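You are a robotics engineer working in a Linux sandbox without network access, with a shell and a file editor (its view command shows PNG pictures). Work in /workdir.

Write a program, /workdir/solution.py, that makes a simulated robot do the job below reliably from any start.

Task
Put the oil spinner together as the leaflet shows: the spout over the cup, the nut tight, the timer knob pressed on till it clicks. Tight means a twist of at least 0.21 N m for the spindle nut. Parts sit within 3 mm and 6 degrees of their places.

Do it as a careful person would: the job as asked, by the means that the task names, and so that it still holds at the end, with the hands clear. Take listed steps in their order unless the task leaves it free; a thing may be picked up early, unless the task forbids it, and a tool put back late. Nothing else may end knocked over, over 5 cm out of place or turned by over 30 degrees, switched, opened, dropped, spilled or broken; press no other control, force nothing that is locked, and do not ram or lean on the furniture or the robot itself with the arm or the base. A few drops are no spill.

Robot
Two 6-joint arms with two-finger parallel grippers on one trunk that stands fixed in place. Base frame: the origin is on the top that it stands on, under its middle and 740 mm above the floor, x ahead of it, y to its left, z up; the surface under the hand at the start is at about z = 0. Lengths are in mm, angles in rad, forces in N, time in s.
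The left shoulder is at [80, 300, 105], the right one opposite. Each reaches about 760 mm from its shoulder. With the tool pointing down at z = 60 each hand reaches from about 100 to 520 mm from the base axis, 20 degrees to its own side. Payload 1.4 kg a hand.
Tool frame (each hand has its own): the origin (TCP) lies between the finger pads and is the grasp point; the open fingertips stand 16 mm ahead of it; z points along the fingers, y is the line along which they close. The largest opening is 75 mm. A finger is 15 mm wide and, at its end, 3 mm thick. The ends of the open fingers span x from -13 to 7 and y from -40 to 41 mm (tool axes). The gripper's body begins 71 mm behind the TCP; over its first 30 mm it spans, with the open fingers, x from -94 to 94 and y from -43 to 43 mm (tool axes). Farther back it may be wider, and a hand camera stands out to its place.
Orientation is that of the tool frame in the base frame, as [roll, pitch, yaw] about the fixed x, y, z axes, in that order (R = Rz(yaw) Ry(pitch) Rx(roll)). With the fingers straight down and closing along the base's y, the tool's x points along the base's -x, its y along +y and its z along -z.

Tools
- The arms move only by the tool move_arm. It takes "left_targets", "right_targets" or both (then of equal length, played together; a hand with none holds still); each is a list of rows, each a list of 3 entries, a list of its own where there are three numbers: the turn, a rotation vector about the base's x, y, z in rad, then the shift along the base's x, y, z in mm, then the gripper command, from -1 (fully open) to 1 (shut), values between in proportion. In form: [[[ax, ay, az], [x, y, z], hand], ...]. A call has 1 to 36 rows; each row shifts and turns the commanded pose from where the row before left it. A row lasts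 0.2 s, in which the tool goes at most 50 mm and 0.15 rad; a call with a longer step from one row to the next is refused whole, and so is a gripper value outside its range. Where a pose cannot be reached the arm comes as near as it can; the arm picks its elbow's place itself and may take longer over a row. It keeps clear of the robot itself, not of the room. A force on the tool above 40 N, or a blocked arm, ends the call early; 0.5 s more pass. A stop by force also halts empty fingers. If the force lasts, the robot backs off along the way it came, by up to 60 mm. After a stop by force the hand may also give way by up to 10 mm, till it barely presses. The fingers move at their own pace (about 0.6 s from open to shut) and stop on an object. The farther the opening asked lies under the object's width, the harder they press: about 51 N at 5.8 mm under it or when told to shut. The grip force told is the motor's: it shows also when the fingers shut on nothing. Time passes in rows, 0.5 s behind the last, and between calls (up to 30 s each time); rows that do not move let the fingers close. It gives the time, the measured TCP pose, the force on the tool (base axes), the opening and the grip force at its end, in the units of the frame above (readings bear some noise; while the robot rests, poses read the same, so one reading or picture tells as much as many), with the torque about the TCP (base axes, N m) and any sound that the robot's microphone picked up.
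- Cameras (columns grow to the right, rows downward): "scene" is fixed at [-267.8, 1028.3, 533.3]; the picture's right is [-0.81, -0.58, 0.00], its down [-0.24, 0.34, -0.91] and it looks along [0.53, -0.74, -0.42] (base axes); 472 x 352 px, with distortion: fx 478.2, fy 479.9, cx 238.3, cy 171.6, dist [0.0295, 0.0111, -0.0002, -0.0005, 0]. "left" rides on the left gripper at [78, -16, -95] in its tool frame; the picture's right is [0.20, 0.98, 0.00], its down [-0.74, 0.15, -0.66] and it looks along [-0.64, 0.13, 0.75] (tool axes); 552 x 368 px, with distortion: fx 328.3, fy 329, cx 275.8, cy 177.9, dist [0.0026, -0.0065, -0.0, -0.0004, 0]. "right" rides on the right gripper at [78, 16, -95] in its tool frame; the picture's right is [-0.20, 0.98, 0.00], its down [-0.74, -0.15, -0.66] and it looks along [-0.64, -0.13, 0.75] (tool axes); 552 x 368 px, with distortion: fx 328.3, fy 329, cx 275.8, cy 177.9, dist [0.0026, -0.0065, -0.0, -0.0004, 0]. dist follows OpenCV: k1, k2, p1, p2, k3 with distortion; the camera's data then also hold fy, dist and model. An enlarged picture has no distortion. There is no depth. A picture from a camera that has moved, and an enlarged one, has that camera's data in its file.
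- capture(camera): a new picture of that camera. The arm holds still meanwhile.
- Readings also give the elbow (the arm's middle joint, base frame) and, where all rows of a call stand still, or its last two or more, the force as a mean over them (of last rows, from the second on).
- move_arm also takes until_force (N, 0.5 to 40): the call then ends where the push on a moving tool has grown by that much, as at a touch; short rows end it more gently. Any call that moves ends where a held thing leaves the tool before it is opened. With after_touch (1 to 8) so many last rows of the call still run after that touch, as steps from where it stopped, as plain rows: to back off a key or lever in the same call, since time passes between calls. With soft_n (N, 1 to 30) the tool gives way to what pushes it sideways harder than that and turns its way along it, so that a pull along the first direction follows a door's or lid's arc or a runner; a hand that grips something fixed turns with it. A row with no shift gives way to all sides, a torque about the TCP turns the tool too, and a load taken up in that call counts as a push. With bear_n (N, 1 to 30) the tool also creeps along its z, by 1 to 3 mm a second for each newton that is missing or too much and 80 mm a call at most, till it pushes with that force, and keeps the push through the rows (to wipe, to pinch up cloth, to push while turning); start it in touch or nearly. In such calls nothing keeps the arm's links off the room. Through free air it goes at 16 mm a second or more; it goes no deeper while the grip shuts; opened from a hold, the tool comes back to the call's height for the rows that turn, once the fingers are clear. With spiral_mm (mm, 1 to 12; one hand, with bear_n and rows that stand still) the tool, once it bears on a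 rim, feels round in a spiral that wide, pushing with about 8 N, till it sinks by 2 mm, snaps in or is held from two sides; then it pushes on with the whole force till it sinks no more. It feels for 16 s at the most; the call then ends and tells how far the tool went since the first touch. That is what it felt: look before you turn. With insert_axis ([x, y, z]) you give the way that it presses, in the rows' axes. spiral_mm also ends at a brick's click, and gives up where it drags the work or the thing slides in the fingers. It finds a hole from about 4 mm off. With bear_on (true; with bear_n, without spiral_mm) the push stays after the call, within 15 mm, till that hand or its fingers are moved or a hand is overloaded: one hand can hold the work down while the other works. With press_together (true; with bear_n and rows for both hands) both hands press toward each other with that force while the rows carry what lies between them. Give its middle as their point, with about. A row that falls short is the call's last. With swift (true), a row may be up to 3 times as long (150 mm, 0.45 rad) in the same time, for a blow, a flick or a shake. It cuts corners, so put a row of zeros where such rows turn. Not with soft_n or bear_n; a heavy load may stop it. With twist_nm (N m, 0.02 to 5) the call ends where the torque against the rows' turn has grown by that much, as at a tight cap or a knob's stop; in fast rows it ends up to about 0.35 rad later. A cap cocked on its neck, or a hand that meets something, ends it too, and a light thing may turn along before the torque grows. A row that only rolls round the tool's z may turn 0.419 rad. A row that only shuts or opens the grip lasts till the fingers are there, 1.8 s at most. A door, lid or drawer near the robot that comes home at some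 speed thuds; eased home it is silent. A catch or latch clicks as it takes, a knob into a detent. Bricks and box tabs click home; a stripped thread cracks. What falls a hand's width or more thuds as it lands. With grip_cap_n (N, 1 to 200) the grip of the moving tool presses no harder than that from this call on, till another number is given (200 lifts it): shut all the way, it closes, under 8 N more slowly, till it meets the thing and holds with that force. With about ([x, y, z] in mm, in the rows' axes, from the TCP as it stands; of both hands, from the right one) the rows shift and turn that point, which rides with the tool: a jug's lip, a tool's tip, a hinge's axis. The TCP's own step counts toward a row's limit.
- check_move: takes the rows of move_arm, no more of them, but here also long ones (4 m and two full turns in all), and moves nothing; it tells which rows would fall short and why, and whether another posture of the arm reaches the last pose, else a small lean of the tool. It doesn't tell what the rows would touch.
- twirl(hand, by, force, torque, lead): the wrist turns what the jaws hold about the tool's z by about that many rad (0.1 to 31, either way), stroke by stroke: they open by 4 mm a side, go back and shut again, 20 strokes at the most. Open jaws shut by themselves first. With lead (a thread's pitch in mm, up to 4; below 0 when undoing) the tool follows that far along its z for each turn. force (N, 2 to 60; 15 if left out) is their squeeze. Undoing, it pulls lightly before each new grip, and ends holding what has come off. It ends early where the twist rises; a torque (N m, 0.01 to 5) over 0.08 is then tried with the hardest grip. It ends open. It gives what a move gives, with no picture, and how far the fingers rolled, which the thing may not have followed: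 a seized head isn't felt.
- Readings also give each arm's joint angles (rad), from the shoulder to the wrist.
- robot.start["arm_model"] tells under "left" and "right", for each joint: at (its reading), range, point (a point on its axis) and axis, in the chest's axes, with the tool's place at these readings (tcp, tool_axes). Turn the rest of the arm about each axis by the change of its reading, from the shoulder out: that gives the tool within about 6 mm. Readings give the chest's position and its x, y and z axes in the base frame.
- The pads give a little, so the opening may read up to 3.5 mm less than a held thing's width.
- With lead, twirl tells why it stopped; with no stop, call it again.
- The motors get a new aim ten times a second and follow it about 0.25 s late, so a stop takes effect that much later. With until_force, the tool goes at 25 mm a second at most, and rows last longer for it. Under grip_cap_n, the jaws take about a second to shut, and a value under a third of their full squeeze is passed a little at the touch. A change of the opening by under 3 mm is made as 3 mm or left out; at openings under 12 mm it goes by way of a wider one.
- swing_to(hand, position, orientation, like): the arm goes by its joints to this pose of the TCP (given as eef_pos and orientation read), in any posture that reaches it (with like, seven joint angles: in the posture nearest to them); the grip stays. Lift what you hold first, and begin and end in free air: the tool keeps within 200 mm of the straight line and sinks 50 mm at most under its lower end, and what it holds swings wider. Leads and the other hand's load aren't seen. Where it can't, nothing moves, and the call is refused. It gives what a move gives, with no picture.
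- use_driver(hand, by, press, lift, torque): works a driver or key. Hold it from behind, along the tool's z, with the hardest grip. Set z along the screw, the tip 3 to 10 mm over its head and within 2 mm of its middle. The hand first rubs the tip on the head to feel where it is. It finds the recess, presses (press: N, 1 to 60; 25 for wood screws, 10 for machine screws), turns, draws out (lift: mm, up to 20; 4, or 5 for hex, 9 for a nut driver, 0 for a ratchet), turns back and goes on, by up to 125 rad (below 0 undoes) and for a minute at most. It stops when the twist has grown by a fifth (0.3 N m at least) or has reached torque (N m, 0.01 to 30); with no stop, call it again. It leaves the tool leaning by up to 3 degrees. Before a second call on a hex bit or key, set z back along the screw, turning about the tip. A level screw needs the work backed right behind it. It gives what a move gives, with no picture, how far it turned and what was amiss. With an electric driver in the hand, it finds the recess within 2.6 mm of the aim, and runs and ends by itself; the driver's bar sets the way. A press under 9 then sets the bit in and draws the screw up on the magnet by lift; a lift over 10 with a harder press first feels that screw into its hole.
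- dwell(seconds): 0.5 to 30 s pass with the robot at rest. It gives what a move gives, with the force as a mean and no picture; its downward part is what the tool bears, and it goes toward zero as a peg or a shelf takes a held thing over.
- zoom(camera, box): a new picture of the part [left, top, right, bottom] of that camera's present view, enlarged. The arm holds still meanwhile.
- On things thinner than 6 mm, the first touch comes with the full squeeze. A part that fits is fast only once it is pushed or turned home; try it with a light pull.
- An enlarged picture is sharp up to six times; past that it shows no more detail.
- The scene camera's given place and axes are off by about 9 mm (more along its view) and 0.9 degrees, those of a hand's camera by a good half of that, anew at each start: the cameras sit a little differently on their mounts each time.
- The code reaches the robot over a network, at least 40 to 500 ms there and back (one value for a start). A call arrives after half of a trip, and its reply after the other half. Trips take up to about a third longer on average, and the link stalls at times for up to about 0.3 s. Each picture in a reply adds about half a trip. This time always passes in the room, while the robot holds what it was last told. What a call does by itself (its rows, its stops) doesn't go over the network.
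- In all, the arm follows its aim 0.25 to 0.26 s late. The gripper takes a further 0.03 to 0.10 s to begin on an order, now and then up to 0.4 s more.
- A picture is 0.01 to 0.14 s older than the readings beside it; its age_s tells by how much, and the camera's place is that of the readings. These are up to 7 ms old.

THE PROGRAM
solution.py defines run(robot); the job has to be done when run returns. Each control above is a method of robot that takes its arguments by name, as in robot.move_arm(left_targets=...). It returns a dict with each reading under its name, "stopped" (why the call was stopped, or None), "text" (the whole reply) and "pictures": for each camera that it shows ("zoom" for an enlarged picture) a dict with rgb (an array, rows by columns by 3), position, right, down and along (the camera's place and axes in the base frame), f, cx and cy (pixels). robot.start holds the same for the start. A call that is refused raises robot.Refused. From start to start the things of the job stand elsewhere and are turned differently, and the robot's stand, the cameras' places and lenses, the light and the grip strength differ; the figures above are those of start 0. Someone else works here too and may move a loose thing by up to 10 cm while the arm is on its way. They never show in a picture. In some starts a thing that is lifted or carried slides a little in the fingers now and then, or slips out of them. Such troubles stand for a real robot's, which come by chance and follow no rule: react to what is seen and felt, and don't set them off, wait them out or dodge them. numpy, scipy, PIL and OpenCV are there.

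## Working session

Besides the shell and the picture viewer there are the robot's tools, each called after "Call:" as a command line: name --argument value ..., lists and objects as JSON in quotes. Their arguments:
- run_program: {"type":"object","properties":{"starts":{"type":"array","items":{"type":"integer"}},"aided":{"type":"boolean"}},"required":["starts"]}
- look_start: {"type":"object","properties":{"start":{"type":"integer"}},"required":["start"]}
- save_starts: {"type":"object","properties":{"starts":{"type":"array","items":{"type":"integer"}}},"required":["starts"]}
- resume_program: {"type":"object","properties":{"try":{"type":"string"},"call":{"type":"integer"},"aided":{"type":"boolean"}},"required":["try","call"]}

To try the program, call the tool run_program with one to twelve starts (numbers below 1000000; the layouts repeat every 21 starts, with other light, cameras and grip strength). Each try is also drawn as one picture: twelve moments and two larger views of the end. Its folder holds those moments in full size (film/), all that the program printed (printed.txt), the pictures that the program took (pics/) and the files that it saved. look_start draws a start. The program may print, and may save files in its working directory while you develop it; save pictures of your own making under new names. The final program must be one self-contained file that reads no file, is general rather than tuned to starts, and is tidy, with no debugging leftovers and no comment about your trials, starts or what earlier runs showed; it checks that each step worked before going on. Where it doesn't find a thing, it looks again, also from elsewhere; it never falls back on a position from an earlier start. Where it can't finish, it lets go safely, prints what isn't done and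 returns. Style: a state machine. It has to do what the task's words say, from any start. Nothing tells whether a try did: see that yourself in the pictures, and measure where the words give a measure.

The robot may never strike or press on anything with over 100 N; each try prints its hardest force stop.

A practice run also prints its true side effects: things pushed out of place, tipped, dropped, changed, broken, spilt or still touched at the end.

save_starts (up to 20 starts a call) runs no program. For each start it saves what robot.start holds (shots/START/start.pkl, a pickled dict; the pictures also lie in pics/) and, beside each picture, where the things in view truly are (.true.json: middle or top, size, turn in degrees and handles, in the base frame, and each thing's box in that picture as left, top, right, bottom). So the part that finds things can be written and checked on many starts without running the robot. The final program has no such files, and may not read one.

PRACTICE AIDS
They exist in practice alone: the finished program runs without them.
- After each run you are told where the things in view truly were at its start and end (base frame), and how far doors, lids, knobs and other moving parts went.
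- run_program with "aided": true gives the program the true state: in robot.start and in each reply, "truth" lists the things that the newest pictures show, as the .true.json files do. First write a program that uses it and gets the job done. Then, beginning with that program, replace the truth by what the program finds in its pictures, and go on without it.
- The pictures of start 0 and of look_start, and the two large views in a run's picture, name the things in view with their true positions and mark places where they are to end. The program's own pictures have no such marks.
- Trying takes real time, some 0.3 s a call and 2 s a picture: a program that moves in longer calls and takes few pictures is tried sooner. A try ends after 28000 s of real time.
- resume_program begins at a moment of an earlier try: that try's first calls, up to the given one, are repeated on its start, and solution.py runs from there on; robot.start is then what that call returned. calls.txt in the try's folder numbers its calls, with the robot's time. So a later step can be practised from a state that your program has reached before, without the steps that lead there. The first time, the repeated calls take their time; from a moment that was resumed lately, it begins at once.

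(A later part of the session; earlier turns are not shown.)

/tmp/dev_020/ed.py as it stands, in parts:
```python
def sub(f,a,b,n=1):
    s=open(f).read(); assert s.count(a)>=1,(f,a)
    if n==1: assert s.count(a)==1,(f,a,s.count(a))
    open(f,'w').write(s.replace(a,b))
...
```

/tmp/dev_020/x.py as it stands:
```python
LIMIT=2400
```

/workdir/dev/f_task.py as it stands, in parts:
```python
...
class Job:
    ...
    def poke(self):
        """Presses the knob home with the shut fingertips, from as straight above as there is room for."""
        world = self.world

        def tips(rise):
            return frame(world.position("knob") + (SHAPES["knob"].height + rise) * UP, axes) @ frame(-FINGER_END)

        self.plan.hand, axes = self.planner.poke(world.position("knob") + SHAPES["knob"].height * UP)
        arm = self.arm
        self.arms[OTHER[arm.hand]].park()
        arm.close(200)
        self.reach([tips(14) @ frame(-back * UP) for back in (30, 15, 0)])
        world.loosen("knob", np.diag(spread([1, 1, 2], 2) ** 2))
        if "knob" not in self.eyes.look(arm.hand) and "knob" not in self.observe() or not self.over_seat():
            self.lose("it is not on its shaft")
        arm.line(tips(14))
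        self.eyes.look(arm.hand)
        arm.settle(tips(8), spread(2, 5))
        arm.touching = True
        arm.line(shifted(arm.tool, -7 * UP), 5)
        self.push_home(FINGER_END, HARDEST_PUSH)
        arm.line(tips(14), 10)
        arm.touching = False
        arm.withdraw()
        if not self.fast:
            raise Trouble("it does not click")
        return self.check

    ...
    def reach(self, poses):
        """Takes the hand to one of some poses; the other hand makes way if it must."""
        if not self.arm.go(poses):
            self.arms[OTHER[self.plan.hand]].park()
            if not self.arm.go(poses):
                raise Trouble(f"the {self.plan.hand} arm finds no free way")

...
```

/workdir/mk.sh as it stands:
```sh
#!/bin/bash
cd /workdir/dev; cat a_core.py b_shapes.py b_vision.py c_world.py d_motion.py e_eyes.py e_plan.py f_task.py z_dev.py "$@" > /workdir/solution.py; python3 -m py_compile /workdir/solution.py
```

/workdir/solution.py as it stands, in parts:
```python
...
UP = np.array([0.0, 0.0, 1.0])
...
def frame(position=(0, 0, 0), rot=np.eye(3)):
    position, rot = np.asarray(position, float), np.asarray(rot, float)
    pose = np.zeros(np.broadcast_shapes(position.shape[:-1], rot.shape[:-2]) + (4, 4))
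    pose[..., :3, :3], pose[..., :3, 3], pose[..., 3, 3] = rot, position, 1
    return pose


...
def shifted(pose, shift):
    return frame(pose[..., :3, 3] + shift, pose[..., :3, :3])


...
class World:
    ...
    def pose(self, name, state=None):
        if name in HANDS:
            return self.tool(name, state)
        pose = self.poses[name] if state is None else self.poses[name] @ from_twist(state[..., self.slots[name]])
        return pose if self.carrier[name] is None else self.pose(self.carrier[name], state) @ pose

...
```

```bash
cd /workdir; cat > dev/p2.py <<'E'
import sys; sys.path.insert(0,'/workdir/dev')
from ed import *
sub('f_task.py','self.reach([tips(14) @ frame(-back * UP) for back in (30, 15, 0)])','self.reach([shifted(tips(20), out * world.pose("base")[:3, 0]) for out in (0, 15, 30)])')
E
cat dev/ed.py; cd dev; python3 p2.py; cd ..; ./mk.sh x.py; python3 dev/lint.py; grep -n "tips(20)" solution.py; cat dev/e_eyes.py
```

```text
def sub(f,a,b,n=1):
    s=open(f).read(); assert s.count(a)>=1,(f,a)
    if n==1: assert s.count(a)==1,(f,a,s.count(a))
    open(f,'w').write(s.replace(a,b))
def method(f,name,new):
    """replace a method (4-space def) by new text"""
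    import re
    s=open(f).read(); m=re.search(r'^    def '+name+r'\(.*?(?=^    (?:def |@|# ----)|^\S|\Z)',s,re.S|re.M); assert m,name
    tail=m.group(0)[len(m.group(0).rstrip('\n')):]
    open(f,'w').write(s[:m.start()]+new.strip('\n')+tail+s[m.end():])
unused ['os']
2091:        self.reach([shifted(tips(20), out * world.pose("base")[:3, 0]) for out in (0, 15, 30)])


# ---------------------------------------------------------------- looking

LYING_TILT = {"base": 0.15, "cup": 2, "drum": 0.7, "seal": 8, "hub": 9, "basket": 3.5, "nut": 3, "lid": 3, "knob": 9}
GOOD_FIT = 0.46
# For a part to count as found: its least candidate score, its least number of edge points, and the least share of
# them that must show on each of its first pieces. Parts that others could be mistaken for come first.
PROOF = {"base": (0.15, 70, (0.33, 0.33)), "drum": (0.3, 80, (0.6, 0.6)), "basket": (0.3, 80, (0.62, 0.62)),
         "lid": (0.35, 60, (0.6, 0, 0.45)), "hub": (0.4, 26, (0.5, 0.3)), "cup": (0.5, 50, (0.5, 0.55)),
         "seal": (0.7, 24, (0.65,)), "nut": (0.35, 22, (0.35, 0, 0.25)), "knob": (0.45, 28, (0.47, 0.55))}


def lying_doubt(name, shift):
    return spread([shift, shift, 0.2 if name == "base" else 4.5], [LYING_TILT[name]] * 2 + [15])


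def ring_kernel(inner, outer):
    y, x = np.mgrid[-int(outer) - 1:int(outer) + 2, -int(outer) - 1:int(outer) + 2]
    radius = np.hypot(x, y)
    ring = ramp(radius, inner - 1, inner) * ramp(radius, outer + 1, outer)
    return (ring / ring.sum()).astype(np.float32), np.arctan2(y, x)


def smear(image, kernel):
    return cv2.filter2D(image.astype(np.float32), -1, kernel.astype(np.float32), borderType=cv2.BORDER_CONSTANT)


class Eyes:
    """Takes pictures with the hand cameras, finds parts in them and updates the world."""

    def __init__(self, robot, world, arms, rng):
        self.robot, self.world, self.arms, self.rng = robot, world, arms, rng
        self.spout_views = []
        self.blank = {hand: Picture(hand, robot.start["pictures"][hand]) for hand in HANDS}

    def capture(self, hand):
        return Picture(hand, self.robot.capture(camera=hand)["pictures"][hand])

    def zoom(self, hand, points, border=12.0):
        """A picture enlarged round some points of the base frame."""
        whole = self.blank[hand]
        seen = apply(inverse(self.world.camera(hand)), points)
        pixels = np.clip(whole.project(seen), 0, whole.size)
        low, high = pixels.min(0), pixels.max(0)
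        scale = whole.focal[0] / max(seen[:, 2].mean(), 60)
        share = np.clip(((high - low + 2 * border * scale) / whole.size).max(), max(0.18, scale / 3.5), 1)
        if share > 0.9:
            return self.capture(hand)
        corner = np.clip((low + high - share * whole.size) / 2, 0, (1 - share) * whole.size)
        box = [int(value) for value in (*corner, *(corner + share * whole.size))]
        return Picture(hand, self.robot.zoom(camera=hand, box=box)["pictures"]["zoom"])

    def visibility(self, hand, name, solids=None):
        """A test of which points of a part, at some pose in the camera, can be seen."""
        camera = self.world.camera(hand)

        def visible(points, pose):
            own = behind_solids(inverse(pose)[:3, 3], points, solids or SHAPES[name].opaque)
            return ~own & ~self.world.hidden(camera[None, :3, 3], apply(camera @ pose, points), [name])
        return visible

    def open_image(self, picture, pixels):
        """Which pixels the camera's own gripper leaves free."""
        mount = self.world.mount(picture.hand)
        rays = np.concatenate([(pixels - picture.centre) / picture.focal, np.ones(pixels.shape[:-1] + (1,))], -1)
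        return picture.contains(pixels) & ~behind_gripper(mount[:3, 3], apply(mount, 500 * rays.reshape(-1, 3)),
                                                          self.world.gap[picture.hand], 1.5).reshape(pixels.shape[:-1])

    def calibrate_mount(self, picture):
        """Finds the camera's place on the gripper from the open fingertips."""
        guess, covariance = self.world.expect(picture.hand, picture.hand)
        fit = fit_model(picture, guess, covariance, FINGERTIPS, lambda points, _: np.ones(len(points), bool), self.rng)
        if fit and min(fit.share(0), fit.share(1)) > 0.5:
            self.world.update(picture.hand, picture.hand, fit)

    def track(self, picture, name):
        """Fits a part near where it is believed to be; the fit if it is a good one, else None."""
        world, pieces, visible = self.world, SHAPES[name].pieces, self.visibility(picture.hand, name)
        guess, covariance = world.expect(picture.hand, name)
        lying = world.carrier[name] is None and not (name == "base" and world.sure(name))
        fit = fit_model(picture, guess, covariance * 1.5, pieces, visible, self.rng, 0.3 if lying else 0.65)
        if not fit or fit.lines.count < 16:
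            return None
        for angle in (6, 14):
            if world.carrier[name] in HANDS and (fit.quality < 0.58 or fit.surprise > 24):
                slide = world.about_pads(name, spread([6, 2, 6], [4, angle, 4]))
                slid = fit_model(picture, guess, covariance + slide, pieces, visible, self.rng, 0.5)
                if slid and slid.lines.count >= 38 and slid.quality > max(0.6, fit.quality + 0.15 * (fit.surprise <= 24) - 0.02):
                    world.loosen(name, slide)
                    fit = slid
        if fit.quality < GOOD_FIT or fit.surprise > 24:
            if world.carrier[name] is None and fit.lines.count >= 1.3 * PROOF[name][1]:
                world.evidence[name] *= 0.7 if world.sure(name) and fit.quality > 0.25 else 0.3
            return None
        world.update(picture.hand, name, fit)
        world.evidence[name] = min(world.evidence[name] + fit.quality * min(fit.lines.count / PROOF[name][1], 1), 2.5)
        return fit

    def track_all(self, picture):
        """Tracks the known parts, the spinner and what is on it first; gives the names of those that were seen."""
        names = sorted(self.world.poses, key=lambda name: (
            name != "base", self.world.carrier[name] != "base", -SHAPES[name].radius))
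        fits = {name: self.track(picture, name) for name in names}
        seen = {name for name, fit in fits.items() if fit}
        return seen | {"spout"} if "drum" in seen and self.track_spout(picture) else seen

    def look(self, hand, points=None, border=12.0):
        """Takes a picture, enlarged round the points if they are given, and tracks the parts in it."""
        return self.track_all(self.capture(hand) if points is None else self.zoom(hand, points, border))

    def skin(self, name):
        return apply(self.world.pose(name), SHAPES[name].skin)

    def candidates(self, picture, name, count=3):
        """Places, with scores, where the picture laid onto the plane of a part's top shows its circle and colour."""
        shape, back = SHAPES[name], inverse(self.world.camera(picture.hand))
        cell = 2.5 if shape.radius > 50 else 1.5
        xs, ys = np.arange(-60, 700, cell), np.arange(-560, 560, cell) + inverse(back)[1, 3]
        grid = np.stack([*np.meshgrid(xs, ys), np.full((len(ys), len(xs)), shape.height + 5.0)], -1)
        seen = apply(back, grid.reshape(-1, 3)).reshape(grid.shape)
        pixels = picture.project(seen)
        coarse = np.stack(np.meshgrid(np.arange(0, picture.size[0], 4), np.arange(0, picture.size[1], 4)), -1)
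        free = cv2.erode(self.open_image(picture, coarse.astype(float)).astype(np.float32), np.ones((3, 3)))
        valid = (picture.sample(pixels / 4, free) > 0.5) & (seen[..., 2] > 40) & (np.linalg.norm(seen, axis=-1) < 640)
        flat = picture.sample(pixels)
        root_image = cv2.GaussianBlur(np.sqrt(flat + 0.01), (0, 0), 0.7)
        dx, dy = cv2.Sobel(root_image, -1, 1, 0) / 8, cv2.Sobel(root_image, -1, 0, 1) / 8
        weight = valid / ((dx * dx + dy * dy).sum(-1) + 0.012 ** 2)
        radius = shape.radius / cell
        ring, angle = ring_kernel(radius * 0.97 - 0.3, radius * 1.03 + 0.3)
        cover = smear(valid, ring)
        roundness = (smear(weight * (dx * dx - dy * dy).sum(-1), ring * np.cos(2 * angle))
                     + smear(weight * 2 * (dx * dy).sum(-1), ring * np.sin(2 * angle))) / np.maximum(cover, 0.7)
        match = colour_match(flat, shape.colour) * valid
        if name in ("base", "cup"):
            foot = picture.project(seen - 0.8 * shape.height * back[:3, 2])
            match *= np.maximum(colour_match(picture.sample(foot), shape.colour), picture.sample(foot / 4, free) < 0.5)
        disc = ring_kernel(radius * 0.35, radius * 0.8)[0]
        inside = smear(match, disc) / np.maximum(smear(valid, disc), 0.5)
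        score = np.maximum(roundness, 0) * inside
        if shape.colour != "steel":
            around = ring_kernel(radius * 1.2, radius * 1.7)[0]
            score += 0.4 * inside * np.maximum(inside - smear(match, around) / np.maximum(smear(valid, around), 0.1), 0)
        score *= (cover > 0.4) & (grid[..., 0] > 10) & (grid[..., 0] < 650) & (abs(grid[..., 1]) < 760)
        for other in self.world.poses:
            if name not in (other, "base") and self.world.carrier[other] is None and self.world.evidence[other] > 0.4:
                for x, y, taken, *_ in SHAPES[other].solids:
                    middle = apply(self.world.pose(other), [[x, y, 0]])[0]
                    score *= np.linalg.norm(grid[..., :2] - middle[:2], axis=-1) > 0.8 * (taken + shape.radius) - 10
        rows, columns = np.nonzero((score == maximum_filter(score, int(1.5 * radius) | 1)) & (score > 0.06))
        order = np.argsort(-score[rows, columns])[:count]
        return [(score[rows[k], columns[k]], grid[rows[k], columns[k]] - shape.height * UP) for k in order]

    def timer_yaw(self, picture, place):
        """The side of the spinner's base on which its blue timer box stands."""
        yaws = np.arange(0, 2 * PI, 5 * DEG)
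        box = block(np.linspace(105, 140, 4), np.linspace(-24, 24, 5), (20, 53))
        points = apply(inverse(self.world.camera(picture.hand)) @ frame(place, turn(2, yaws)), box)
        pixels = picture.project(points)
        body = picture.project(apply(inverse(self.world.camera(picture.hand)) @ frame(place), lathe((98, 0), (98, 90))))
        mask = np.ones(picture.rgb.shape[:2], np.float32)
        cv2.fillConvexPoly(mask, cv2.convexHull(body.astype(np.int32)), 0)
        usable = picture.sample(pixels, mask) * self.open_image(picture, pixels)
        blue = (usable * (colour_match(picture.sample(pixels), "blue") - 0.35)).mean(1)
        return yaws[blue.argmax()], blue.max()

    def fit_new(self, picture, name, pose):
        camera = self.world.camera(picture.hand)
        guess = inverse(camera) @ shifted(pose, -5 * UP * (name == "base"))
        ray = -inverse(guess)[:3, 3]
        doubt = lying_doubt(name, 2.5 + SHAPES[name].radius / 25)
        covariance = np.diag(np.hypot(doubt, spread(0, 2.5 if name == "base" else 0.7)) ** 2)
        covariance[:3, :3] += np.outer(ray, ray) * (0.05 if name == "base" else 0.015) ** 2
        return fit_model(picture, guess, covariance, SHAPES[name].pieces, self.visibility(picture.hand, name), self.rng)

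    def adopt(self, picture, name, fit):
        pose = self.world.camera(picture.hand) @ fit.pose
        upright = frame([*pose[:2, 3], 0 if name == "base" else 4], turn(2, yaw_of(pose)))
        self.world.put(name, upright, lying_doubt(name, 40))
        if name == "drum":
            self.spout_views = []
        self.world.update(picture.hand, name, fit)

    def spot(self, picture, names):
        """Looks for parts anywhere in a picture; gives (name, score, place) for what deserves another look."""
        hints = []
        for name in (name for name in PROOF if name in names):
            least, count, shares = PROOF[name]
            for score, place in self.candidates(picture, name):
                yaw, blue = self.timer_yaw(picture, place) if name == "base" else (0, 1)
                fit = self.fit_new(picture, name, frame(place, turn(2, yaw))) if score > least and blue > 0.03 else None
                evidence = min(fit.quality * np.sqrt(score), 0.8) if fit else 0
                if (evidence > self.world.evidence[name] and fit.surprise < 17 and fit.lines.count >= count
                        and all(fit.share(index) >= share for index, share in enumerate(shares))):
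                    self.adopt(picture, name, fit)
                    self.world.evidence[name] = evidence
                    hints.append((name, 2.0, self.world.position(name)))
                    break
                if score > 0.6 * least and (name == "base" or fit and fit.quality > 0.45):
                    hints.append((name, score, place))
        return hints

    def spot_loaded_base(self, picture):
        """Looks all round its last place for a spinner that has been moved with the drum on it."""
        world = self.world
        before, pose, evidence, found = world.snapshot(), world.pose("base"), dict(world.evidence), []
        for shift in block(range(-90, 91, 45), range(-90, 91, 45), [0]):
            world.put("base", shifted(pose, shift), lying_doubt("base", 18))
            fits = [self.track(picture, name) for name in ("base", "drum")]
            if all(fits):
                found.append((sum(fit.weight.sum() for fit in fits), world.snapshot()))
            world.restore(before)
            world.evidence = dict(evidence)
        support, best = max(found, key=lambda pair: pair[0], default=(0, None))
        if support > 90:
            world.restore(best)
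            world.evidence["base"] = 0.7

    def spout_turns(self, picture, pose, span):
        """The turns of a drum, within some span either way, at which the picture shows something like its spout."""
        yaws = np.arange(-span, span, 0.75 * DEG)
        along = apply(frame(rot=turn(2, yaws)), block(np.linspace(99, 124, 8), [0], [9]))
        axis = apply(pose, along)
        across = np.cross(axis[:, -1:] - axis[:, :1], axis)
        across /= np.linalg.norm(across, axis=-1, keepdims=True)
        colours = [np.sqrt(picture.sample(picture.project(axis + offset * across)) + 0.01) for offset in (-8, -4, 4, 8)]
        sides = [np.linalg.norm(np.median(colours[a] - colours[b], axis=1), axis=-1) for a, b in ((0, 1), (3, 2))]
        visible = self.visibility(picture.hand, "drum", SHAPES["drum"].solids[:1])
        free = visible(along.reshape(-1, 3), pose).reshape(-1, 8) & picture.contains(picture.project(axis), 10)
        score = np.sqrt(sides[0] * sides[1]) * (free.mean(1) > 0.7)
        peaks = np.nonzero((score == maximum_filter1d(score, 15, mode="wrap")) & (score > 0.04))[0]
        return yaws[peaks[np.argsort(-score[peaks])[:4]]]

    def track_spout(self, picture):
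        """Fits the spout of a drum that has just been tracked; tells whether it was seen.

        Other edges can look like it, so it counts as found only once it has been seen from two places.
        """
        world, visible = self.world, self.visibility(picture.hand, "drum")
        pose, covariance = world.expect(picture.hand, "drum")
        found, eye = len(self.spout_views) > 1, world.camera(picture.hand)[:3, 3]

        def fit_spout(yaw, doubt):
            fit = fit_model(picture, pose @ frame(rot=turn(2, yaw)), doubt, [SPOUT], visible, self.rng)
            return (fit.quality * min(fit.lines.count / 18, 1) * (fit.surprise < 16) if fit else 0.0), fit

        quality, fit = fit_spout(0.0, 1.5 * covariance) if self.spout_views else (0.0, None)
        if quality < 0.58 and (fit or not found):
            turned = [fit_spout(yaw, np.diag(spread(0.4, [0.1, 0.1, 1]) ** 2))
                      for yaw in self.spout_turns(picture, pose, 25 * DEG if found else PI)]
            best, other = max(turned, key=lambda pair: pair[0], default=(0.0, None))
            if best > max(quality + 0.12, 0.53):
                quality, fit, angle = best, other, yaw_of(inverse(pose) @ other.pose)
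                world.spin("drum", angle, 4 * DEG)
                if not found and abs(angle) > 7 * DEG:
                    self.spout_views = []
        if quality > 0.44:
            world.update(picture.hand, "drum", fit)
            if all(np.linalg.norm(eye - other) > 50 for other in self.spout_views):
                self.spout_views.append(eye)
        elif not found and fit and fit.lines.count >= 18:
            self.spout_views = []
        return quality > 0.44

    def viewpoints(self, hand, targets, distances, slopes, worth=None, spotlight=False, apart=None, most_shared=1.0,
                   margin=22.0):
        """Yields free joint angles at which a camera sees most of some points, with which it sees, the best first.

        slopes is the range of the view's angle below the level. With spotlight each try aims at
        one of the points, not at their middle. apart is a direction that the view should not share:
        the cosine between them stays under most_shared.
        """
        world, arm, rng, count = self.world, self.arms[hand], self.rng, 30000
        worth = np.ones(len(targets)) if worth is None else worth
        aims = targets[rng.choice(len(targets), count, p=worth / worth.sum())] if spotlight else targets.mean(0)
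        slope, distance = rng.uniform(*slopes, count) * DEG, rng.uniform(*distances, count)
        sight = turn(2, rng.uniform(-PI, PI, count)) @ turn(1, PI / 2 + slope)
        rot = sight @ turn(2, rng.uniform(-PI, PI, count)) @ turn(0, -rng.uniform(0, 0.3, count))
        cameras = frame(aims - distance[:, None] * sight[..., 2], rot)
        tools = cameras @ inverse(world.mount(hand))
        joints = arm.solve(tools)
        floor, shared = world.unexplored, abs(sight[..., 2] @ (np.zeros(3) if apart is None else apart))
        keep = np.nonzero((joint_room(joints) > 0.08) & (np.minimum(tools, cameras)[:, 2, 3] > floor + margin + 12)
                          & (shared < most_shared))[0][:900]
        if not len(keep):
            return
        cameras, joints = cameras[keep], joints[keep]
        points = apply(inverse(cameras), targets)
        pixels = self.blank[hand].project(points) * 1.06 - 0.06 * self.blank[hand].centre
        sees = (points[..., 2] > 60) & (np.linalg.norm(points, axis=-1) < 1.35 * distances[1])
        for rows in (slice(first, first + 50) for first in range(0, len(keep), 50)):
            sees[rows] &= self.open_image(self.blank[hand], pixels[rows])
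            sees[rows] &= ~world.hidden(cameras[rows, None, :3, 3], targets[None], hands=[OTHER[hand]])
        score = (sees * worth).sum(1) / worth.sum()
        score = score / max(score.max(), 1e-6) - 0.04 * np.linalg.norm(joints - arm.joints, axis=1) - 0.6 * shared[keep] ** 2
        order = [k for k in np.argsort(-score) if sees[k].any()][:300]
        for first in range(0, len(order), 50):
            batch = np.array(order[first:first + 50])
            for k in batch[world.clearance(hand, joints[batch], held=arm.held(), floor=floor) > margin]:
                yield joints[k], sees[k]

    def view(self, hand, *wishes, **options):
        """Moves a camera to a viewpoint; gives which of the points it sees there, or None."""
        viewpoints = islice(self.viewpoints(hand, *wishes, **options), 4)
        return next((sees for joints, sees in viewpoints if self.arms[hand].travel(joints)), None)

    def search(self, names, cells, worth, pictures):
        """Looks over the table, the likelier cells first, until each of some parts has been seen twice."""
        world, hand, hinted = self.world, None, []
        for _ in range(pictures):
            missing = [name for name in names if not self.world.sure(name)]
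            if not missing:
                break
            split = world.position("base")[1] / 2 if "base" in world.poses else 0.0
            weights = worth @ [name in missing for name in SHAPES]
            shares = {side: weights * (0.02 + ramp(SIDE[side] * (cells[:, 1] - split), -90, 60)) + 1e-9 for side in HANDS}
            free = [side for side in HANDS if not world.held(side)]
            last, hand = hand, max(free, key=lambda side: shares[side].sum() * (2.2 if side == hand else 1))
            if hand != last and len(free) == 2:
                self.arms[OTHER[hand]].park()
            few = np.argsort(-shares[hand])[:160]
            far = (350, 500) if "base" in missing else (250, 400)
            loaded = "base" in missing and world.carrier.get("drum") == "base"
            sees = self.view(hand, cells[few], far, (30, 60) if loaded else (45, 90), shares[hand][few], spotlight=True)
            if sees is None:
                worth[few[:40]] *= 0.5
                continue
            worth[few[sees]] *= 0.12
            picture = self.capture(hand)
            self.calibrate_mount(picture)
            if "base" not in self.track_all(picture) and loaded:
                self.spot_loaded_base(picture)
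                continue
            for name, score, place in self.spot(picture, [name for name in missing if not self.world.sure(name)]):
                if score >= 2 or not any(other == name and np.linalg.norm(place - seen) < 45 for other, seen in hinted):
                    hinted.append((name, place))
                    shape = SHAPES[name]
                    ring = place + lathe((shape.footprint + 22, shape.height + 5), (shape.footprint + 22, 10), steps=6)
                    cells = np.vstack([cells, ring])
                    worth = np.vstack([worth, np.outer(np.full(len(ring), score), [other == name for other in SHAPES])])
        return all(self.world.sure(name) for name in names)

    def find(self, names, pictures):
        """Searches the whole table; round the spinner and near a part's last known place first."""
        world = self.world
        cells = block(np.arange(50, 580, 35), np.arange(-700, 701, 35), [45 if "base" in names else 15])
        worth = np.zeros((len(cells), len(SHAPES)))
        for index, name in enumerate(SHAPES):
            if name == "base":
                worth[:, index] = np.exp(-0.5 * ((cells[:, :2] - [320, 0]) ** 2 / np.array([110, 190]) ** 2).sum(1))
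            elif "base" in world.poses:
                away = np.linalg.norm((cells - world.position("base"))[:, :2] * [0.6, 1], axis=1)
                worth[:, index] = np.exp(-0.5 * ((away - 320) / 150) ** 2) * (away > 100) * 0.25
            if name in world.poses:
                near = np.linalg.norm((cells - world.position(name))[:, :2], axis=1)
                worth[:, index] = 0.1 * worth[:, index] + np.exp(-0.5 * (near / 70) ** 2)
        return self.search(names, cells, worth * [name in names for name in SHAPES], pictures)

    def find_spout(self):
        """Looks round the drum's foot until its spout has been seen from two places."""
        world, unseen = self.world, np.ones(36)
        for _ in range(10):
            if len(self.spout_views) > 1:
                break
            points, worth, apart = world.position("drum") + lathe((108, 10), steps=36), unseen, None
            if self.spout_views:
                spout = apply(world.pose("drum"), [[108, 0, 10]])[0]
                worth = unseen + 20 * (np.linalg.norm(points - spout, axis=1) < 20)
                apart = (spout - self.spout_views[0]) / np.linalg.norm(spout - self.spout_views[0])
            hand = HANDS[int(worth @ points[:, 1] / worth.sum() + self.rng.normal(0, 60) < 110)]
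            self.arms[OTHER[hand]].park()
            sees = self.view(hand, points, (230, 380), (22, 70), worth, spotlight=True, apart=apart)
            if sees is not None:
                unseen[sees] *= 0.1
                self.look(hand, np.vstack([self.skin("drum"), points[sees]]), 20)
        return bool(self.spout_views)
```

Call:
run_program --starts '[4,9,11,12,16,20,28,38,34,36,23,27]' --aided true

```text
start 4: the simulator could not run this start; take another

start 9: the simulator could not run this start; take another

start 11: the simulator could not run this start; take another

start 12: the simulator could not run this start; take another

start 16: the simulator could not run this start; take another

start 20: the program ran to its end; ended at 1326 s after 590 calls; force stops 0; side effects: none; picture: runs/021_start20/film.png
truly, at the start (base frame, mm): spinner motor base middle [251.0, -125.0, 111.0], turned -95.0 degrees; steel drum middle [440.0, 189.0, 72.0], turned -90.0 degrees; perforated basket middle [264.0, -411.0, 43.0], turned -100.0 degrees; rubber seal middle [300.0, 110.0, 14.0], turned -90.0 degrees; brass hub middle [111.0, 110.0, 8.0], turned -30.0 degrees; oil cup middle [190.0, 306.0, 34.0], turned -120.0 degrees; clear lid middle [458.0, -545.0, 38.0], turned 63.0 degrees; spindle nut middle [192.0, -529.0, 20.0], turned 152.0 degrees; timer knob middle [260.0, 187.0, 19.0], turned 156.0 degrees; drum board middle [370.0, 200.0, 4.0], turned -90.0 degrees; orange t-shirt middle [206.0, 468.0, 34.0], its own corners (two of the hem, then the upper outer ends) [[250.0, 454.0, 1.0], [194.0, 451.0, 2.0], [102.0, 446.0, 1.0], [254.0, 519.0, 1.0]], the middle of its top edge [169.0, 472.0, 55.0], 19% lying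 open; basket board middle [345.0, -476.0, 4.0], turned -100.0 degrees; leaflet middle [647.0, -105.0, 133.0], turned -91.0 degrees; folded blue t-shirt middle [600.0, 505.0, 31.0], turned -89.0 degrees; folded blue t-shirt middle [610.0, 509.0, 10.0], turned -91.0 degrees; white cloth middle [251.0, 679.0, 48.0], its own corners [[290.0, 675.0, 31.0], [333.0, 755.0, 31.0], [143.0, 695.0, 31.0], [211.0, 590.0, 31.0]], 30% lying open
truly, at the end (base frame, mm): spinner motor base middle [251.0, -125.0, 111.0], turned -95.0 degrees; steel drum middle [251.0, -112.0, 149.0], turned -94.0 degrees; perforated basket middle [250.0, -131.0, 172.0], turned 23.0 degrees; clear lid middle [251.0, -130.0, 235.0], turned 136.0 degrees; spindle nut middle [251.0, -131.0, 218.0], turned -159.0 degrees; timer knob middle [241.0, -249.0, 71.0], turned -146.0 degrees; orange t-shirt middle [206.0, 468.0, 34.0], its own corners (two of the hem, then the upper outer ends) [[250.0, 454.0, 1.0], [194.0, 451.0, 2.0], [102.0, 446.0, 1.0], [254.0, 519.0, 1.0]], the middle of its top edge [169.0, 472.0, 55.0], 19% lying open; basket board middle [346.0, -476.0, 4.0], turned -100.0 degrees
real 1408s (robot 1265) cpu 109 calls 590 pics 199 rss 293
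left to do [] {}

start 28: the program ran to its end; ended at 1405 s after 755 calls; force stops 1, the hardest at 42 N; side effects: none; picture: runs/021_start28/film.png
truly, at the start (base frame, mm): spinner motor base middle [244.0, 56.0, 111.0], turned -163.0 degrees; steel drum middle [429.0, 448.0, 72.0], turned 86.0 degrees; perforated basket middle [218.0, -196.0, 43.0], turned -92.0 degrees; brass hub middle [218.0, 350.0, 16.0], turned -136.0 degrees; oil cup middle [244.0, 496.0, 36.0], turned -14.0 degrees; clear lid middle [464.0, -259.0, 38.0], turned -170.0 degrees; spindle nut middle [197.0, -346.0, 20.0], turned 63.0 degrees; timer knob middle [194.0, 425.0, 19.0], turned 117.0 degrees; basket board middle [341.0, -235.0, 4.0], turned -91.0 degrees; drum board middle [364.0, 418.0, 4.0], turned -89.0 degrees; leaflet middle [645.0, 80.0, 133.0], turned -90.0 degrees; orange t-shirt middle [206.0, 668.0, 34.0], its own corners (two of the hem, then the upper outer ends) [[250.0, 654.0, 1.0], [194.0, 651.0, 2.0], [102.0, 646.0, 1.0], [254.0, 719.0, 1.0]], the middle of its top edge [169.0, 672.0, 55.0], 19% lying open
truly, at the end (base frame, mm): spinner motor base middle [245.0, 57.0, 111.0], turned -163.0 degrees; steel drum middle [257.0, 61.0, 149.0], turned -162.0 degrees; perforated basket middle [238.0, 55.0, 172.0], turned -97.0 degrees; brass hub middle [239.0, 55.0, 129.0], turned 91.0 degrees; oil cup middle [361.0, 93.0, 36.0], turned -77.0 degrees; clear lid middle [239.0, 56.0, 235.0], turned -113.0 degrees; spindle nut middle [238.0, 55.0, 219.0], turned -138.0 degrees; timer knob middle [126.0, 20.0, 71.0], turned -34.0 degrees; drum board middle [364.0, 418.0, 4.0], turned -89.0 degrees
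real 1767s (robot 1592) cpu 146 calls 755 pics 233 rss 290
left to do [] {'knob': 4}

start 38: the program ran to its end; ended at 1390 s after 670 calls; force stops 0; side effects: none; picture: runs/021_start38/film.png
truly, at the start (base frame, mm): spinner motor base middle [246.0, -15.0, 111.0], turned 159.0 degrees; steel drum middle [471.0, 299.0, 72.0], turned -175.0 degrees; perforated basket middle [232.0, -324.0, 43.0], turned -46.0 degrees; rubber seal middle [217.0, 289.0, 14.0], turned 62.0 degrees; brass hub middle [288.0, 289.0, 16.0], turned -92.0 degrees; oil cup middle [277.0, 385.0, 36.0], turned -92.0 degrees; clear lid middle [536.0, -364.0, 38.0], turned -81.0 degrees; timer knob middle [212.0, 368.0, 19.0], turned 152.0 degrees; drum board middle [363.0, 296.0, 4.0], turned -92.0 degrees; basket board middle [360.0, -351.0, 4.0], turned -89.0 degrees; orange t-shirt middle [206.0, 568.0, 34.0], its own corners (two of the hem, then the upper outer ends) [[250.0, 554.0, 1.0], [194.0, 551.0, 2.0], [102.0, 546.0, 1.0], [254.0, 619.0, 1.0]], the middle of its top edge [169.0, 572.0, 55.0], 19% lying open; leaflet middle [645.0, -20.0, 133.0], turned -90.0 degrees; folded blue t-shirt middle [600.0, 605.0, 31.0], turned -89.0 degrees; folded blue t-shirt middle [610.0, 609.0, 10.0], turned -91.0 degrees
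truly, at the end (base frame, mm): spinner motor base middle [246.0, -15.0, 111.0], turned 159.0 degrees; steel drum middle [259.0, -20.0, 149.0], turned 159.0 degrees; perforated basket middle [240.0, -13.0, 172.0], turned 71.0 degrees; clear lid middle [241.0, -12.0, 235.0], turned -14.0 degrees; spindle nut middle [240.0, -13.0, 219.0], turned 54.0 degrees; timer knob middle [130.0, 30.0, 71.0], turned 19.0 degrees; basket board middle [360.0, -351.0, 4.0], turned -89.0 degrees; orange t-shirt middle [206.0, 568.0, 34.0], its own corners (two of the hem, then the upper outer ends) [[250.0, 554.0, 1.0], [194.0, 551.0, 2.0], [102.0, 546.0, 1.0], [254.0, 619.0, 1.0]], the middle of its top edge [169.0, 572.0, 55.0], 19% lying open; drum board middle [363.0, 296.0, 4.0], turned -92.0 degrees
real 1568s (robot 1334) cpu 181 calls 670 pics 205 rss 368
left to do [] {'knob': 1}

start 34: the program ran to its end; ended at 545 s after 258 calls; force stops 0; side effects: none; picture: runs/021_start34/film.png
truly, at the start (base frame, mm): spinner motor base middle [357.0, -27.0, 111.0], turned -86.0 degrees; steel drum middle [429.0, 349.0, 72.0], turned 92.0 degrees; perforated basket middle [236.0, -336.0, 43.0], turned -82.0 degrees; rubber seal middle [233.0, 195.0, 14.0], turned -124.0 degrees; brass hub middle [126.0, 200.0, 8.0], turned 71.0 degrees; clear lid middle [486.0, -426.0, 37.0], turned -32.0 degrees; spindle nut middle [200.0, -459.0, 20.0], turned -117.0 degrees; timer knob middle [281.0, 357.0, 19.0], turned 114.0 degrees; drum board middle [362.0, 306.0, 4.0], turned -89.0 degrees; basket board middle [335.0, -372.0, 4.0], turned -82.0 degrees; orange t-shirt middle [206.0, 568.0, 34.0], its own corners (two of the hem, then the upper outer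 ends) [[250.0, 554.0, 1.0], [194.0, 551.0, 2.0], [102.0, 546.0, 1.0], [254.0, 619.0, 1.0]], the middle of its top edge [169.0, 572.0, 55.0], 19% lying open; leaflet middle [645.0, -20.0, 133.0], turned -90.0 degrees; folded blue t-shirt middle [600.0, 605.0, 31.0], turned -89.0 degrees; folded blue t-shirt middle [610.0, 609.0, 10.0], turned -91.0 degrees; bamboo cane middle [455.0, -390.0, -310.0], turned 0.0 degrees; bamboo cane middle [455.0, -424.0, -310.0], turned 0.0 degrees
truly, at the end (base frame, mm): spinner motor base middle [415.0, -31.0, 111.0], turned -85.0 degrees; steel drum middle [430.0, 350.0, 72.0], turned 93.0 degrees; perforated basket middle [236.0, -336.0, 43.0], turned -82.0 degrees; rubber seal middle [233.0, 195.0, 14.0], turned -124.0 degrees; brass hub middle [126.0, 200.0, 8.0], turned 71.0 degrees; oil cup middle [474.0, 96.0, 34.0], turned 174.0 degrees; clear lid middle [486.0, -426.0, 37.0], turned -32.0 degrees; spindle nut middle [200.0, -459.0, 20.0], turned -117.0 degrees; timer knob middle [281.0, 357.0, 19.0], turned 114.0 degrees; basket board middle [335.0, -372.0, 4.0], turned -82.0 degrees; orange t-shirt middle [206.0, 568.0, 34.0], its own corners (two of the hem, then the upper outer ends) [[250.0, 554.0, 1.0], [194.0, 551.0, 2.0], [102.0, 546.0, 1.0], [254.0, 619.0, 1.0]], the middle of its top edge [169.0, 572.0, 55.0], 19% lying open; drum board middle [362.0, 306.0, 4.0], turned -89.0 degrees
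real 439s (robot 325) cpu 78 calls 258 pics 106 rss 211
left to do ['cup', 'drum', 'seal', 'hub', 'basket', 'nut', 'lid', 'knob'] {'cup': 9}

start 36: the program ran to its end; ended at 445 s after 203 calls; force stops 0; side effects: none; picture: runs/021_start36/film.png
truly, at the start (base frame, mm): spinner motor base middle [322.0, 124.0, 111.0], turned 0.0 degrees; steel drum middle [484.0, 403.0, 72.0], turned 175.0 degrees; perforated basket middle [205.0, -183.0, 43.0], turned 171.0 degrees; rubber seal middle [309.0, 280.0, 14.0], turned 83.0 degrees; brass hub middle [142.0, 451.0, 8.0], turned -151.0 degrees; oil cup middle [322.0, 508.0, 36.0], turned -94.0 degrees; clear lid middle [520.0, -335.0, 38.0], turned -167.0 degrees; spindle nut middle [195.0, -330.0, 20.0], turned 44.0 degrees; timer knob middle [224.0, 375.0, 19.0], turned 52.0 degrees; basket board middle [348.0, -277.0, 4.0], turned -94.0 degrees; orange t-shirt middle [206.0, 668.0, 34.0], its own corners (two of the hem, then the upper outer ends) [[250.0, 654.0, 1.0], [194.0, 651.0, 2.0], [102.0, 646.0, 1.0], [254.0, 719.0, 1.0]], the middle of its top edge [169.0, 672.0, 55.0], 19% lying open; drum board middle [370.0, 400.0, 4.0], turned -90.0 degrees; slatted board middle [190.0, 920.0, 15.0], turned -90.0 degrees; folded blue t-shirt middle [600.0, 705.0, 31.0], turned -89.0 degrees; leaflet middle [645.0, 80.0, 133.0], turned -90.0 degrees
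truly, at the end (base frame, mm): spinner motor base middle [322.0, 124.0, 111.0], turned 0.0 degrees; steel drum middle [333.0, 105.0, 149.0], turned 105.0 degrees; perforated basket middle [205.0, -183.0, 43.0], turned 171.0 degrees; rubber seal middle [309.0, 280.0, 14.0], turned 83.0 degrees; brass hub middle [142.0, 451.0, 8.0], turned -151.0 degrees; oil cup middle [200.0, 124.0, 36.0], turned -69.0 degrees; clear lid middle [520.0, -335.0, 38.0], turned -167.0 degrees; spindle nut middle [195.0, -330.0, 20.0], turned 44.0 degrees; timer knob middle [224.0, 375.0, 19.0], turned 52.0 degrees; drum board middle [370.0, 400.0, 4.0], turned -90.0 degrees
real 458s (robot 306) cpu 114 calls 203 pics 68 rss 286
left to do ['drum', 'seal', 'hub', 'basket', 'nut', 'lid', 'knob'] {'drum': 9}

start 23: the program ran to its end; ended at 967 s after 530 calls; force stops 0; side effects: none; picture: runs/021_start23/film.png
truly, at the start (base frame, mm): spinner motor base middle [291.0, 181.0, 111.0], turned -169.0 degrees; steel drum middle [440.0, 489.0, 72.0], turned -90.0 degrees; perforated basket middle [233.0, -137.0, 43.0], turned 143.0 degrees; rubber seal middle [29.0, 477.0, 6.0], turned -63.0 degrees; oil cup middle [239.0, 607.0, 36.0], turned -59.0 degrees; clear lid middle [492.0, -259.0, 38.0], turned -162.0 degrees; spindle nut middle [208.0, -273.0, 20.0], turned 0.0 degrees; basket board middle [373.0, -184.0, 4.0], turned -91.0 degrees; drum board middle [370.0, 500.0, 4.0], turned -90.0 degrees; leaflet middle [645.0, 180.0, 133.0], turned -90.0 degrees; top rail middle [455.0, -340.0, -316.0], turned 0.0 degrees
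truly, at the end (base frame, mm): spinner motor base middle [291.0, 181.0, 111.0], turned -169.0 degrees; steel drum middle [303.0, 183.0, 149.0], turned -169.0 degrees; perforated basket middle [284.0, 180.0, 172.0], turned -175.0 degrees; oil cup middle [410.0, 205.0, 36.0], turned -81.0 degrees; clear lid middle [286.0, 178.0, 235.0], turned -59.0 degrees; spindle nut middle [284.0, 180.0, 219.0], turned 78.0 degrees; timer knob middle [168.0, 158.0, 71.0], turned -145.0 degrees
real 1093s (robot 985) cpu 82 calls 530 pics 175 rss 312
left to do [] {'lid': 1, 'knob': 1}

start 27: the program ran to its end; ended at 1473 s after 729 calls; force stops 0; side effects: none; picture: runs/021_start27/film.png
truly, at the start (base frame, mm): spinner motor base middle [394.0, 172.0, 111.0], turned -92.0 degrees; steel drum middle [459.0, 544.0, 72.0], turned 70.0 degrees; perforated basket middle [278.0, -90.0, 43.0], turned -90.0 degrees; rubber seal middle [144.0, 391.0, 6.0], turned 48.0 degrees; brass hub middle [295.0, 490.0, 16.0], turned -90.0 degrees; oil cup middle [263.0, 608.0, 36.0], turned 169.0 degrees; clear lid middle [535.0, -214.0, 36.0], turned 170.0 degrees; spindle nut middle [206.0, -253.0, 20.0], turned 17.0 degrees; timer knob middle [189.0, 480.0, 15.0], turned 62.0 degrees; orange t-shirt middle [206.0, 768.0, 34.0], its own corners (two of the hem, then the upper outer ends) [[250.0, 754.0, 1.0], [194.0, 751.0, 2.0], [102.0, 746.0, 1.0], [254.0, 819.0, 1.0]], the middle of its top edge [169.0, 772.0, 55.0], 19% lying open; basket board middle [370.0, -140.0, 4.0], turned -90.0 degrees; drum board middle [370.0, 500.0, 4.0], turned -90.0 degrees; white cloth middle [251.0, 979.0, 48.0], its own corners [[290.0, 975.0, 31.0], [333.0, 1055.0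, 31.0], [143.0, 995.0, 31.0], [211.0, 890.0, 31.0]], 30% lying open; slatted board middle [190.0, 1020.0, 15.0], turned -90.0 degrees
truly, at the end (base frame, mm): spinner motor base middle [394.0, 172.0, 111.0], turned -92.0 degrees; steel drum middle [394.0, 184.0, 149.0], turned -91.0 degrees; perforated basket middle [394.0, 165.0, 172.0], turned -53.0 degrees; brass hub middle [394.0, 165.0, 129.0], turned -160.0 degrees; oil cup middle [398.0, 294.0, 36.0], turned -172.0 degrees; clear lid middle [394.0, 164.0, 235.0], turned -142.0 degrees; spindle nut middle [394.0, 165.0, 218.0], turned 47.0 degrees; timer knob middle [391.0, 47.0, 71.0], turned -92.0 degrees
real 1670s (robot 1499) cpu 134 calls 729 pics 186 rss 318
left to do [] {'nut': 1, 'lid': 2, 'knob': 1}
```

```bash
cd /workdir; cat sm.sh lg.sh; ./sm.sh 021
```

```text
#!/bin/bash
# sm.sh run : states and troubles
for d in /workdir/runs/$1_start*; do echo "--- ${d##*/}"; grep -E '^== (fetch|recover|screw|finish|survey|set_down|press)|^[a-z]+: |Error' $d/log.txt | sed -E 's/== //; s/ rest None//; s/the (left|right) arm stopped: stopped in row [0-9]+ \([a-z ]+\)://; s/; the commanded.*//; s/ lean /\//; s/fetch //' | grep -v '^recover' | awk '{printf "%s | ", $0} END {print ""}' | cut -c1-${W:-1500}; done
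#!/bin/bash
# lg.sh run [from-pattern] : condensed log
f=$(ls -d /workdir/runs/$1)/log.txt
if [ -n "$2" ]; then sed -n "/$2/,/${3:-^real}/p" $f; else cat $f; fi | { if [ -z "$V" ]; then grep -v -E '^  #[0-9]+[lr] [a-z]+ q[0-9. sn/-]+ +(err.*)?$|^  mount|^  settle|^gap'; else cat; fi; } | cut -c1-${W:-170}
--- 021_start20
survey base #25 t72 | cup #73 t234 left/-15 m19 | drum #125 t320 right/50 m22 | seal #182 t431 right/25 m11 | hub #216 t503 right/30 m12 | basket #255 t581 right/35 m9 | nut #295 t665 right/30 m14 | screw nut #322 t716 | lid #468 t1101 right/40 m21 | knob #524 t1216 right/-30 m10 | press knob #577 t1301 | finish knob #587 t1318 | 
--- 021_start23
survey base #18 t49 | cup #35 t102 left/10 m22 | drum #75 t159 left/50 m22 | seal #114 t229 left/30 m10 | hub #148 t292 left/30 m12 | basket #188 t358 left/35 m9 | nut #220 t413 left/40 m13 | screw nut #250 t450 | lid #370 t742 right/60 m21 | lid: it is no longer where it lay | lid #383 t766 right/60 m21 | knob #457 t853 left/-25 m12 | knob: it is no longer where it lay | knob #470 t877 left/-25 m12 | press knob #509 t931 | finish knob #524 t952 | 
--- 021_start27
survey base #16 t38 | cup #40 t112 left/10 m22 | drum #80 t182 left/50 m13 rest [471.8 557.8   7.2] | set_down drum #91 t203 | drum #106 t235 left/45 m22 | seal #151 t340 left/-0 m10 rest [ 130. -100.    4.] | set_down seal #162 t359 | seal #179 t394 left/30 m11 | hub #217 t459 left/30 m12 | basket #263 t534 left/35 m9 | nut #297 t594 left/35 m13 | screw nut #325 t636 | nut: it does not get tight | screw nut #550 t1118 | lid #589 t1203 right/65 m18 | lid: it is no longer where it lay | lid #605 t1228 right/65 m20 | lid: the right arm stopped: out of reach | knob: it is no longer where it lay | knob #675 t1376 left/-45 m11 | press knob #705 t1426 | finish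 knob #726 t1466 | 
--- 021_start28
survey base #16 t45 | cup #37 t106 left/10 m22 | drum #80 t185 left/50 m16 rest [424.2 470.6   6.4] | set_down drum #91 t205 | drum #106 t235 left/50 m17 | seal #151 t314 left/25 m11 | hub #191 t383 left/25 m12 | basket #233 t450 left/35 m9 | nut #275 t519 right/35 m13 | screw nut #304 t559 | lid #453 t922 right/40 m21 | knob #511 t1035 left/-5 m8 rest [114.    1.9  60.2] | set_down knob #523 t1050 | knob #546 t1107 right/70 m6 | knob: the right arm stopped: out of reach | knob #558 t1132 left/-0 m5 | knob: it does not line up | knob:  the force on the tool passed its limit at 42 N (the readings are from after the stop) | set_down knob #659 t1247 | knob #679 t1294 left/-10 m6 | knob: it cannot be seated as it is held | set_down knob #690 t1309 | knob #703 t1331 left/-10 m6 | press knob #738 t1375 | finish knob #751 t1396 | 
--- 021_start34
survey base #19 t46 | cup #62 t170 left/-0 m13 | cup: it is not to be seen in its place | cup #115 t254 left/35 m22 | cup: it is no longer where it lay | cup #133 t298 left/35 m22 | cup: it is no longer where it lay | cup #152 t345 left/50 m22 | cup: it is no longer where it lay | cup #172 t395 left/-15 m20 | cup: it does not sit right | cup #223 t468 left/-25 m20 | cup: it is no longer where it lay | cup: it is no longer where it lay | cup: it is no longer where it lay | cup #252 t530 left/40 m17 | cup: it is no longer where it lay | finish cup #256 t539 | 
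--- 021_start36
survey base #19 t47 | cup #36 t98 left/35 m22 | drum #79 t186 left/45 m20 rest [458.6 407.2   6.2] | drum:  the held thing left the tool | set_down drum #95 t211 | drum: it is no longer where it lay | drum #124 t264 left/45 m22 | drum: it does not sit right | drum #183 t380 left/55 m13 | drum: the left arm cannot reach there | drum: the left arm cannot reach there | drum: the left arm cannot reach there | drum: the left arm cannot reach there | drum: the left arm cannot reach there | drum: the left arm cannot reach there | finish drum #195 t396 | set_down drum #195 t396 | 
--- 021_start38
survey base #16 t45 | cup #60 t174 left/15 m19 | knob #98 t266 left/-0 m8 rest [121.7  49.4  60.2] | knob: it is no longer where it lay | knob #113 t324 left/-0 m8 rest [121.9  49.2  60.2] | set_down knob #125 t345 | drum #153 t403 left/45 m22 | seal #229 t519 left/30 m11 | hub #263 t580 left/30 m12 | basket #296 t644 right/35 m9 | nut #338 t721 right/30 m14 | screw nut #373 t776 | lid #542 t1181 right/35 m21 | knob #589 t1266 left/60 m10 | press knob #638 t1330 | finish knob #666 t1381 | 
```

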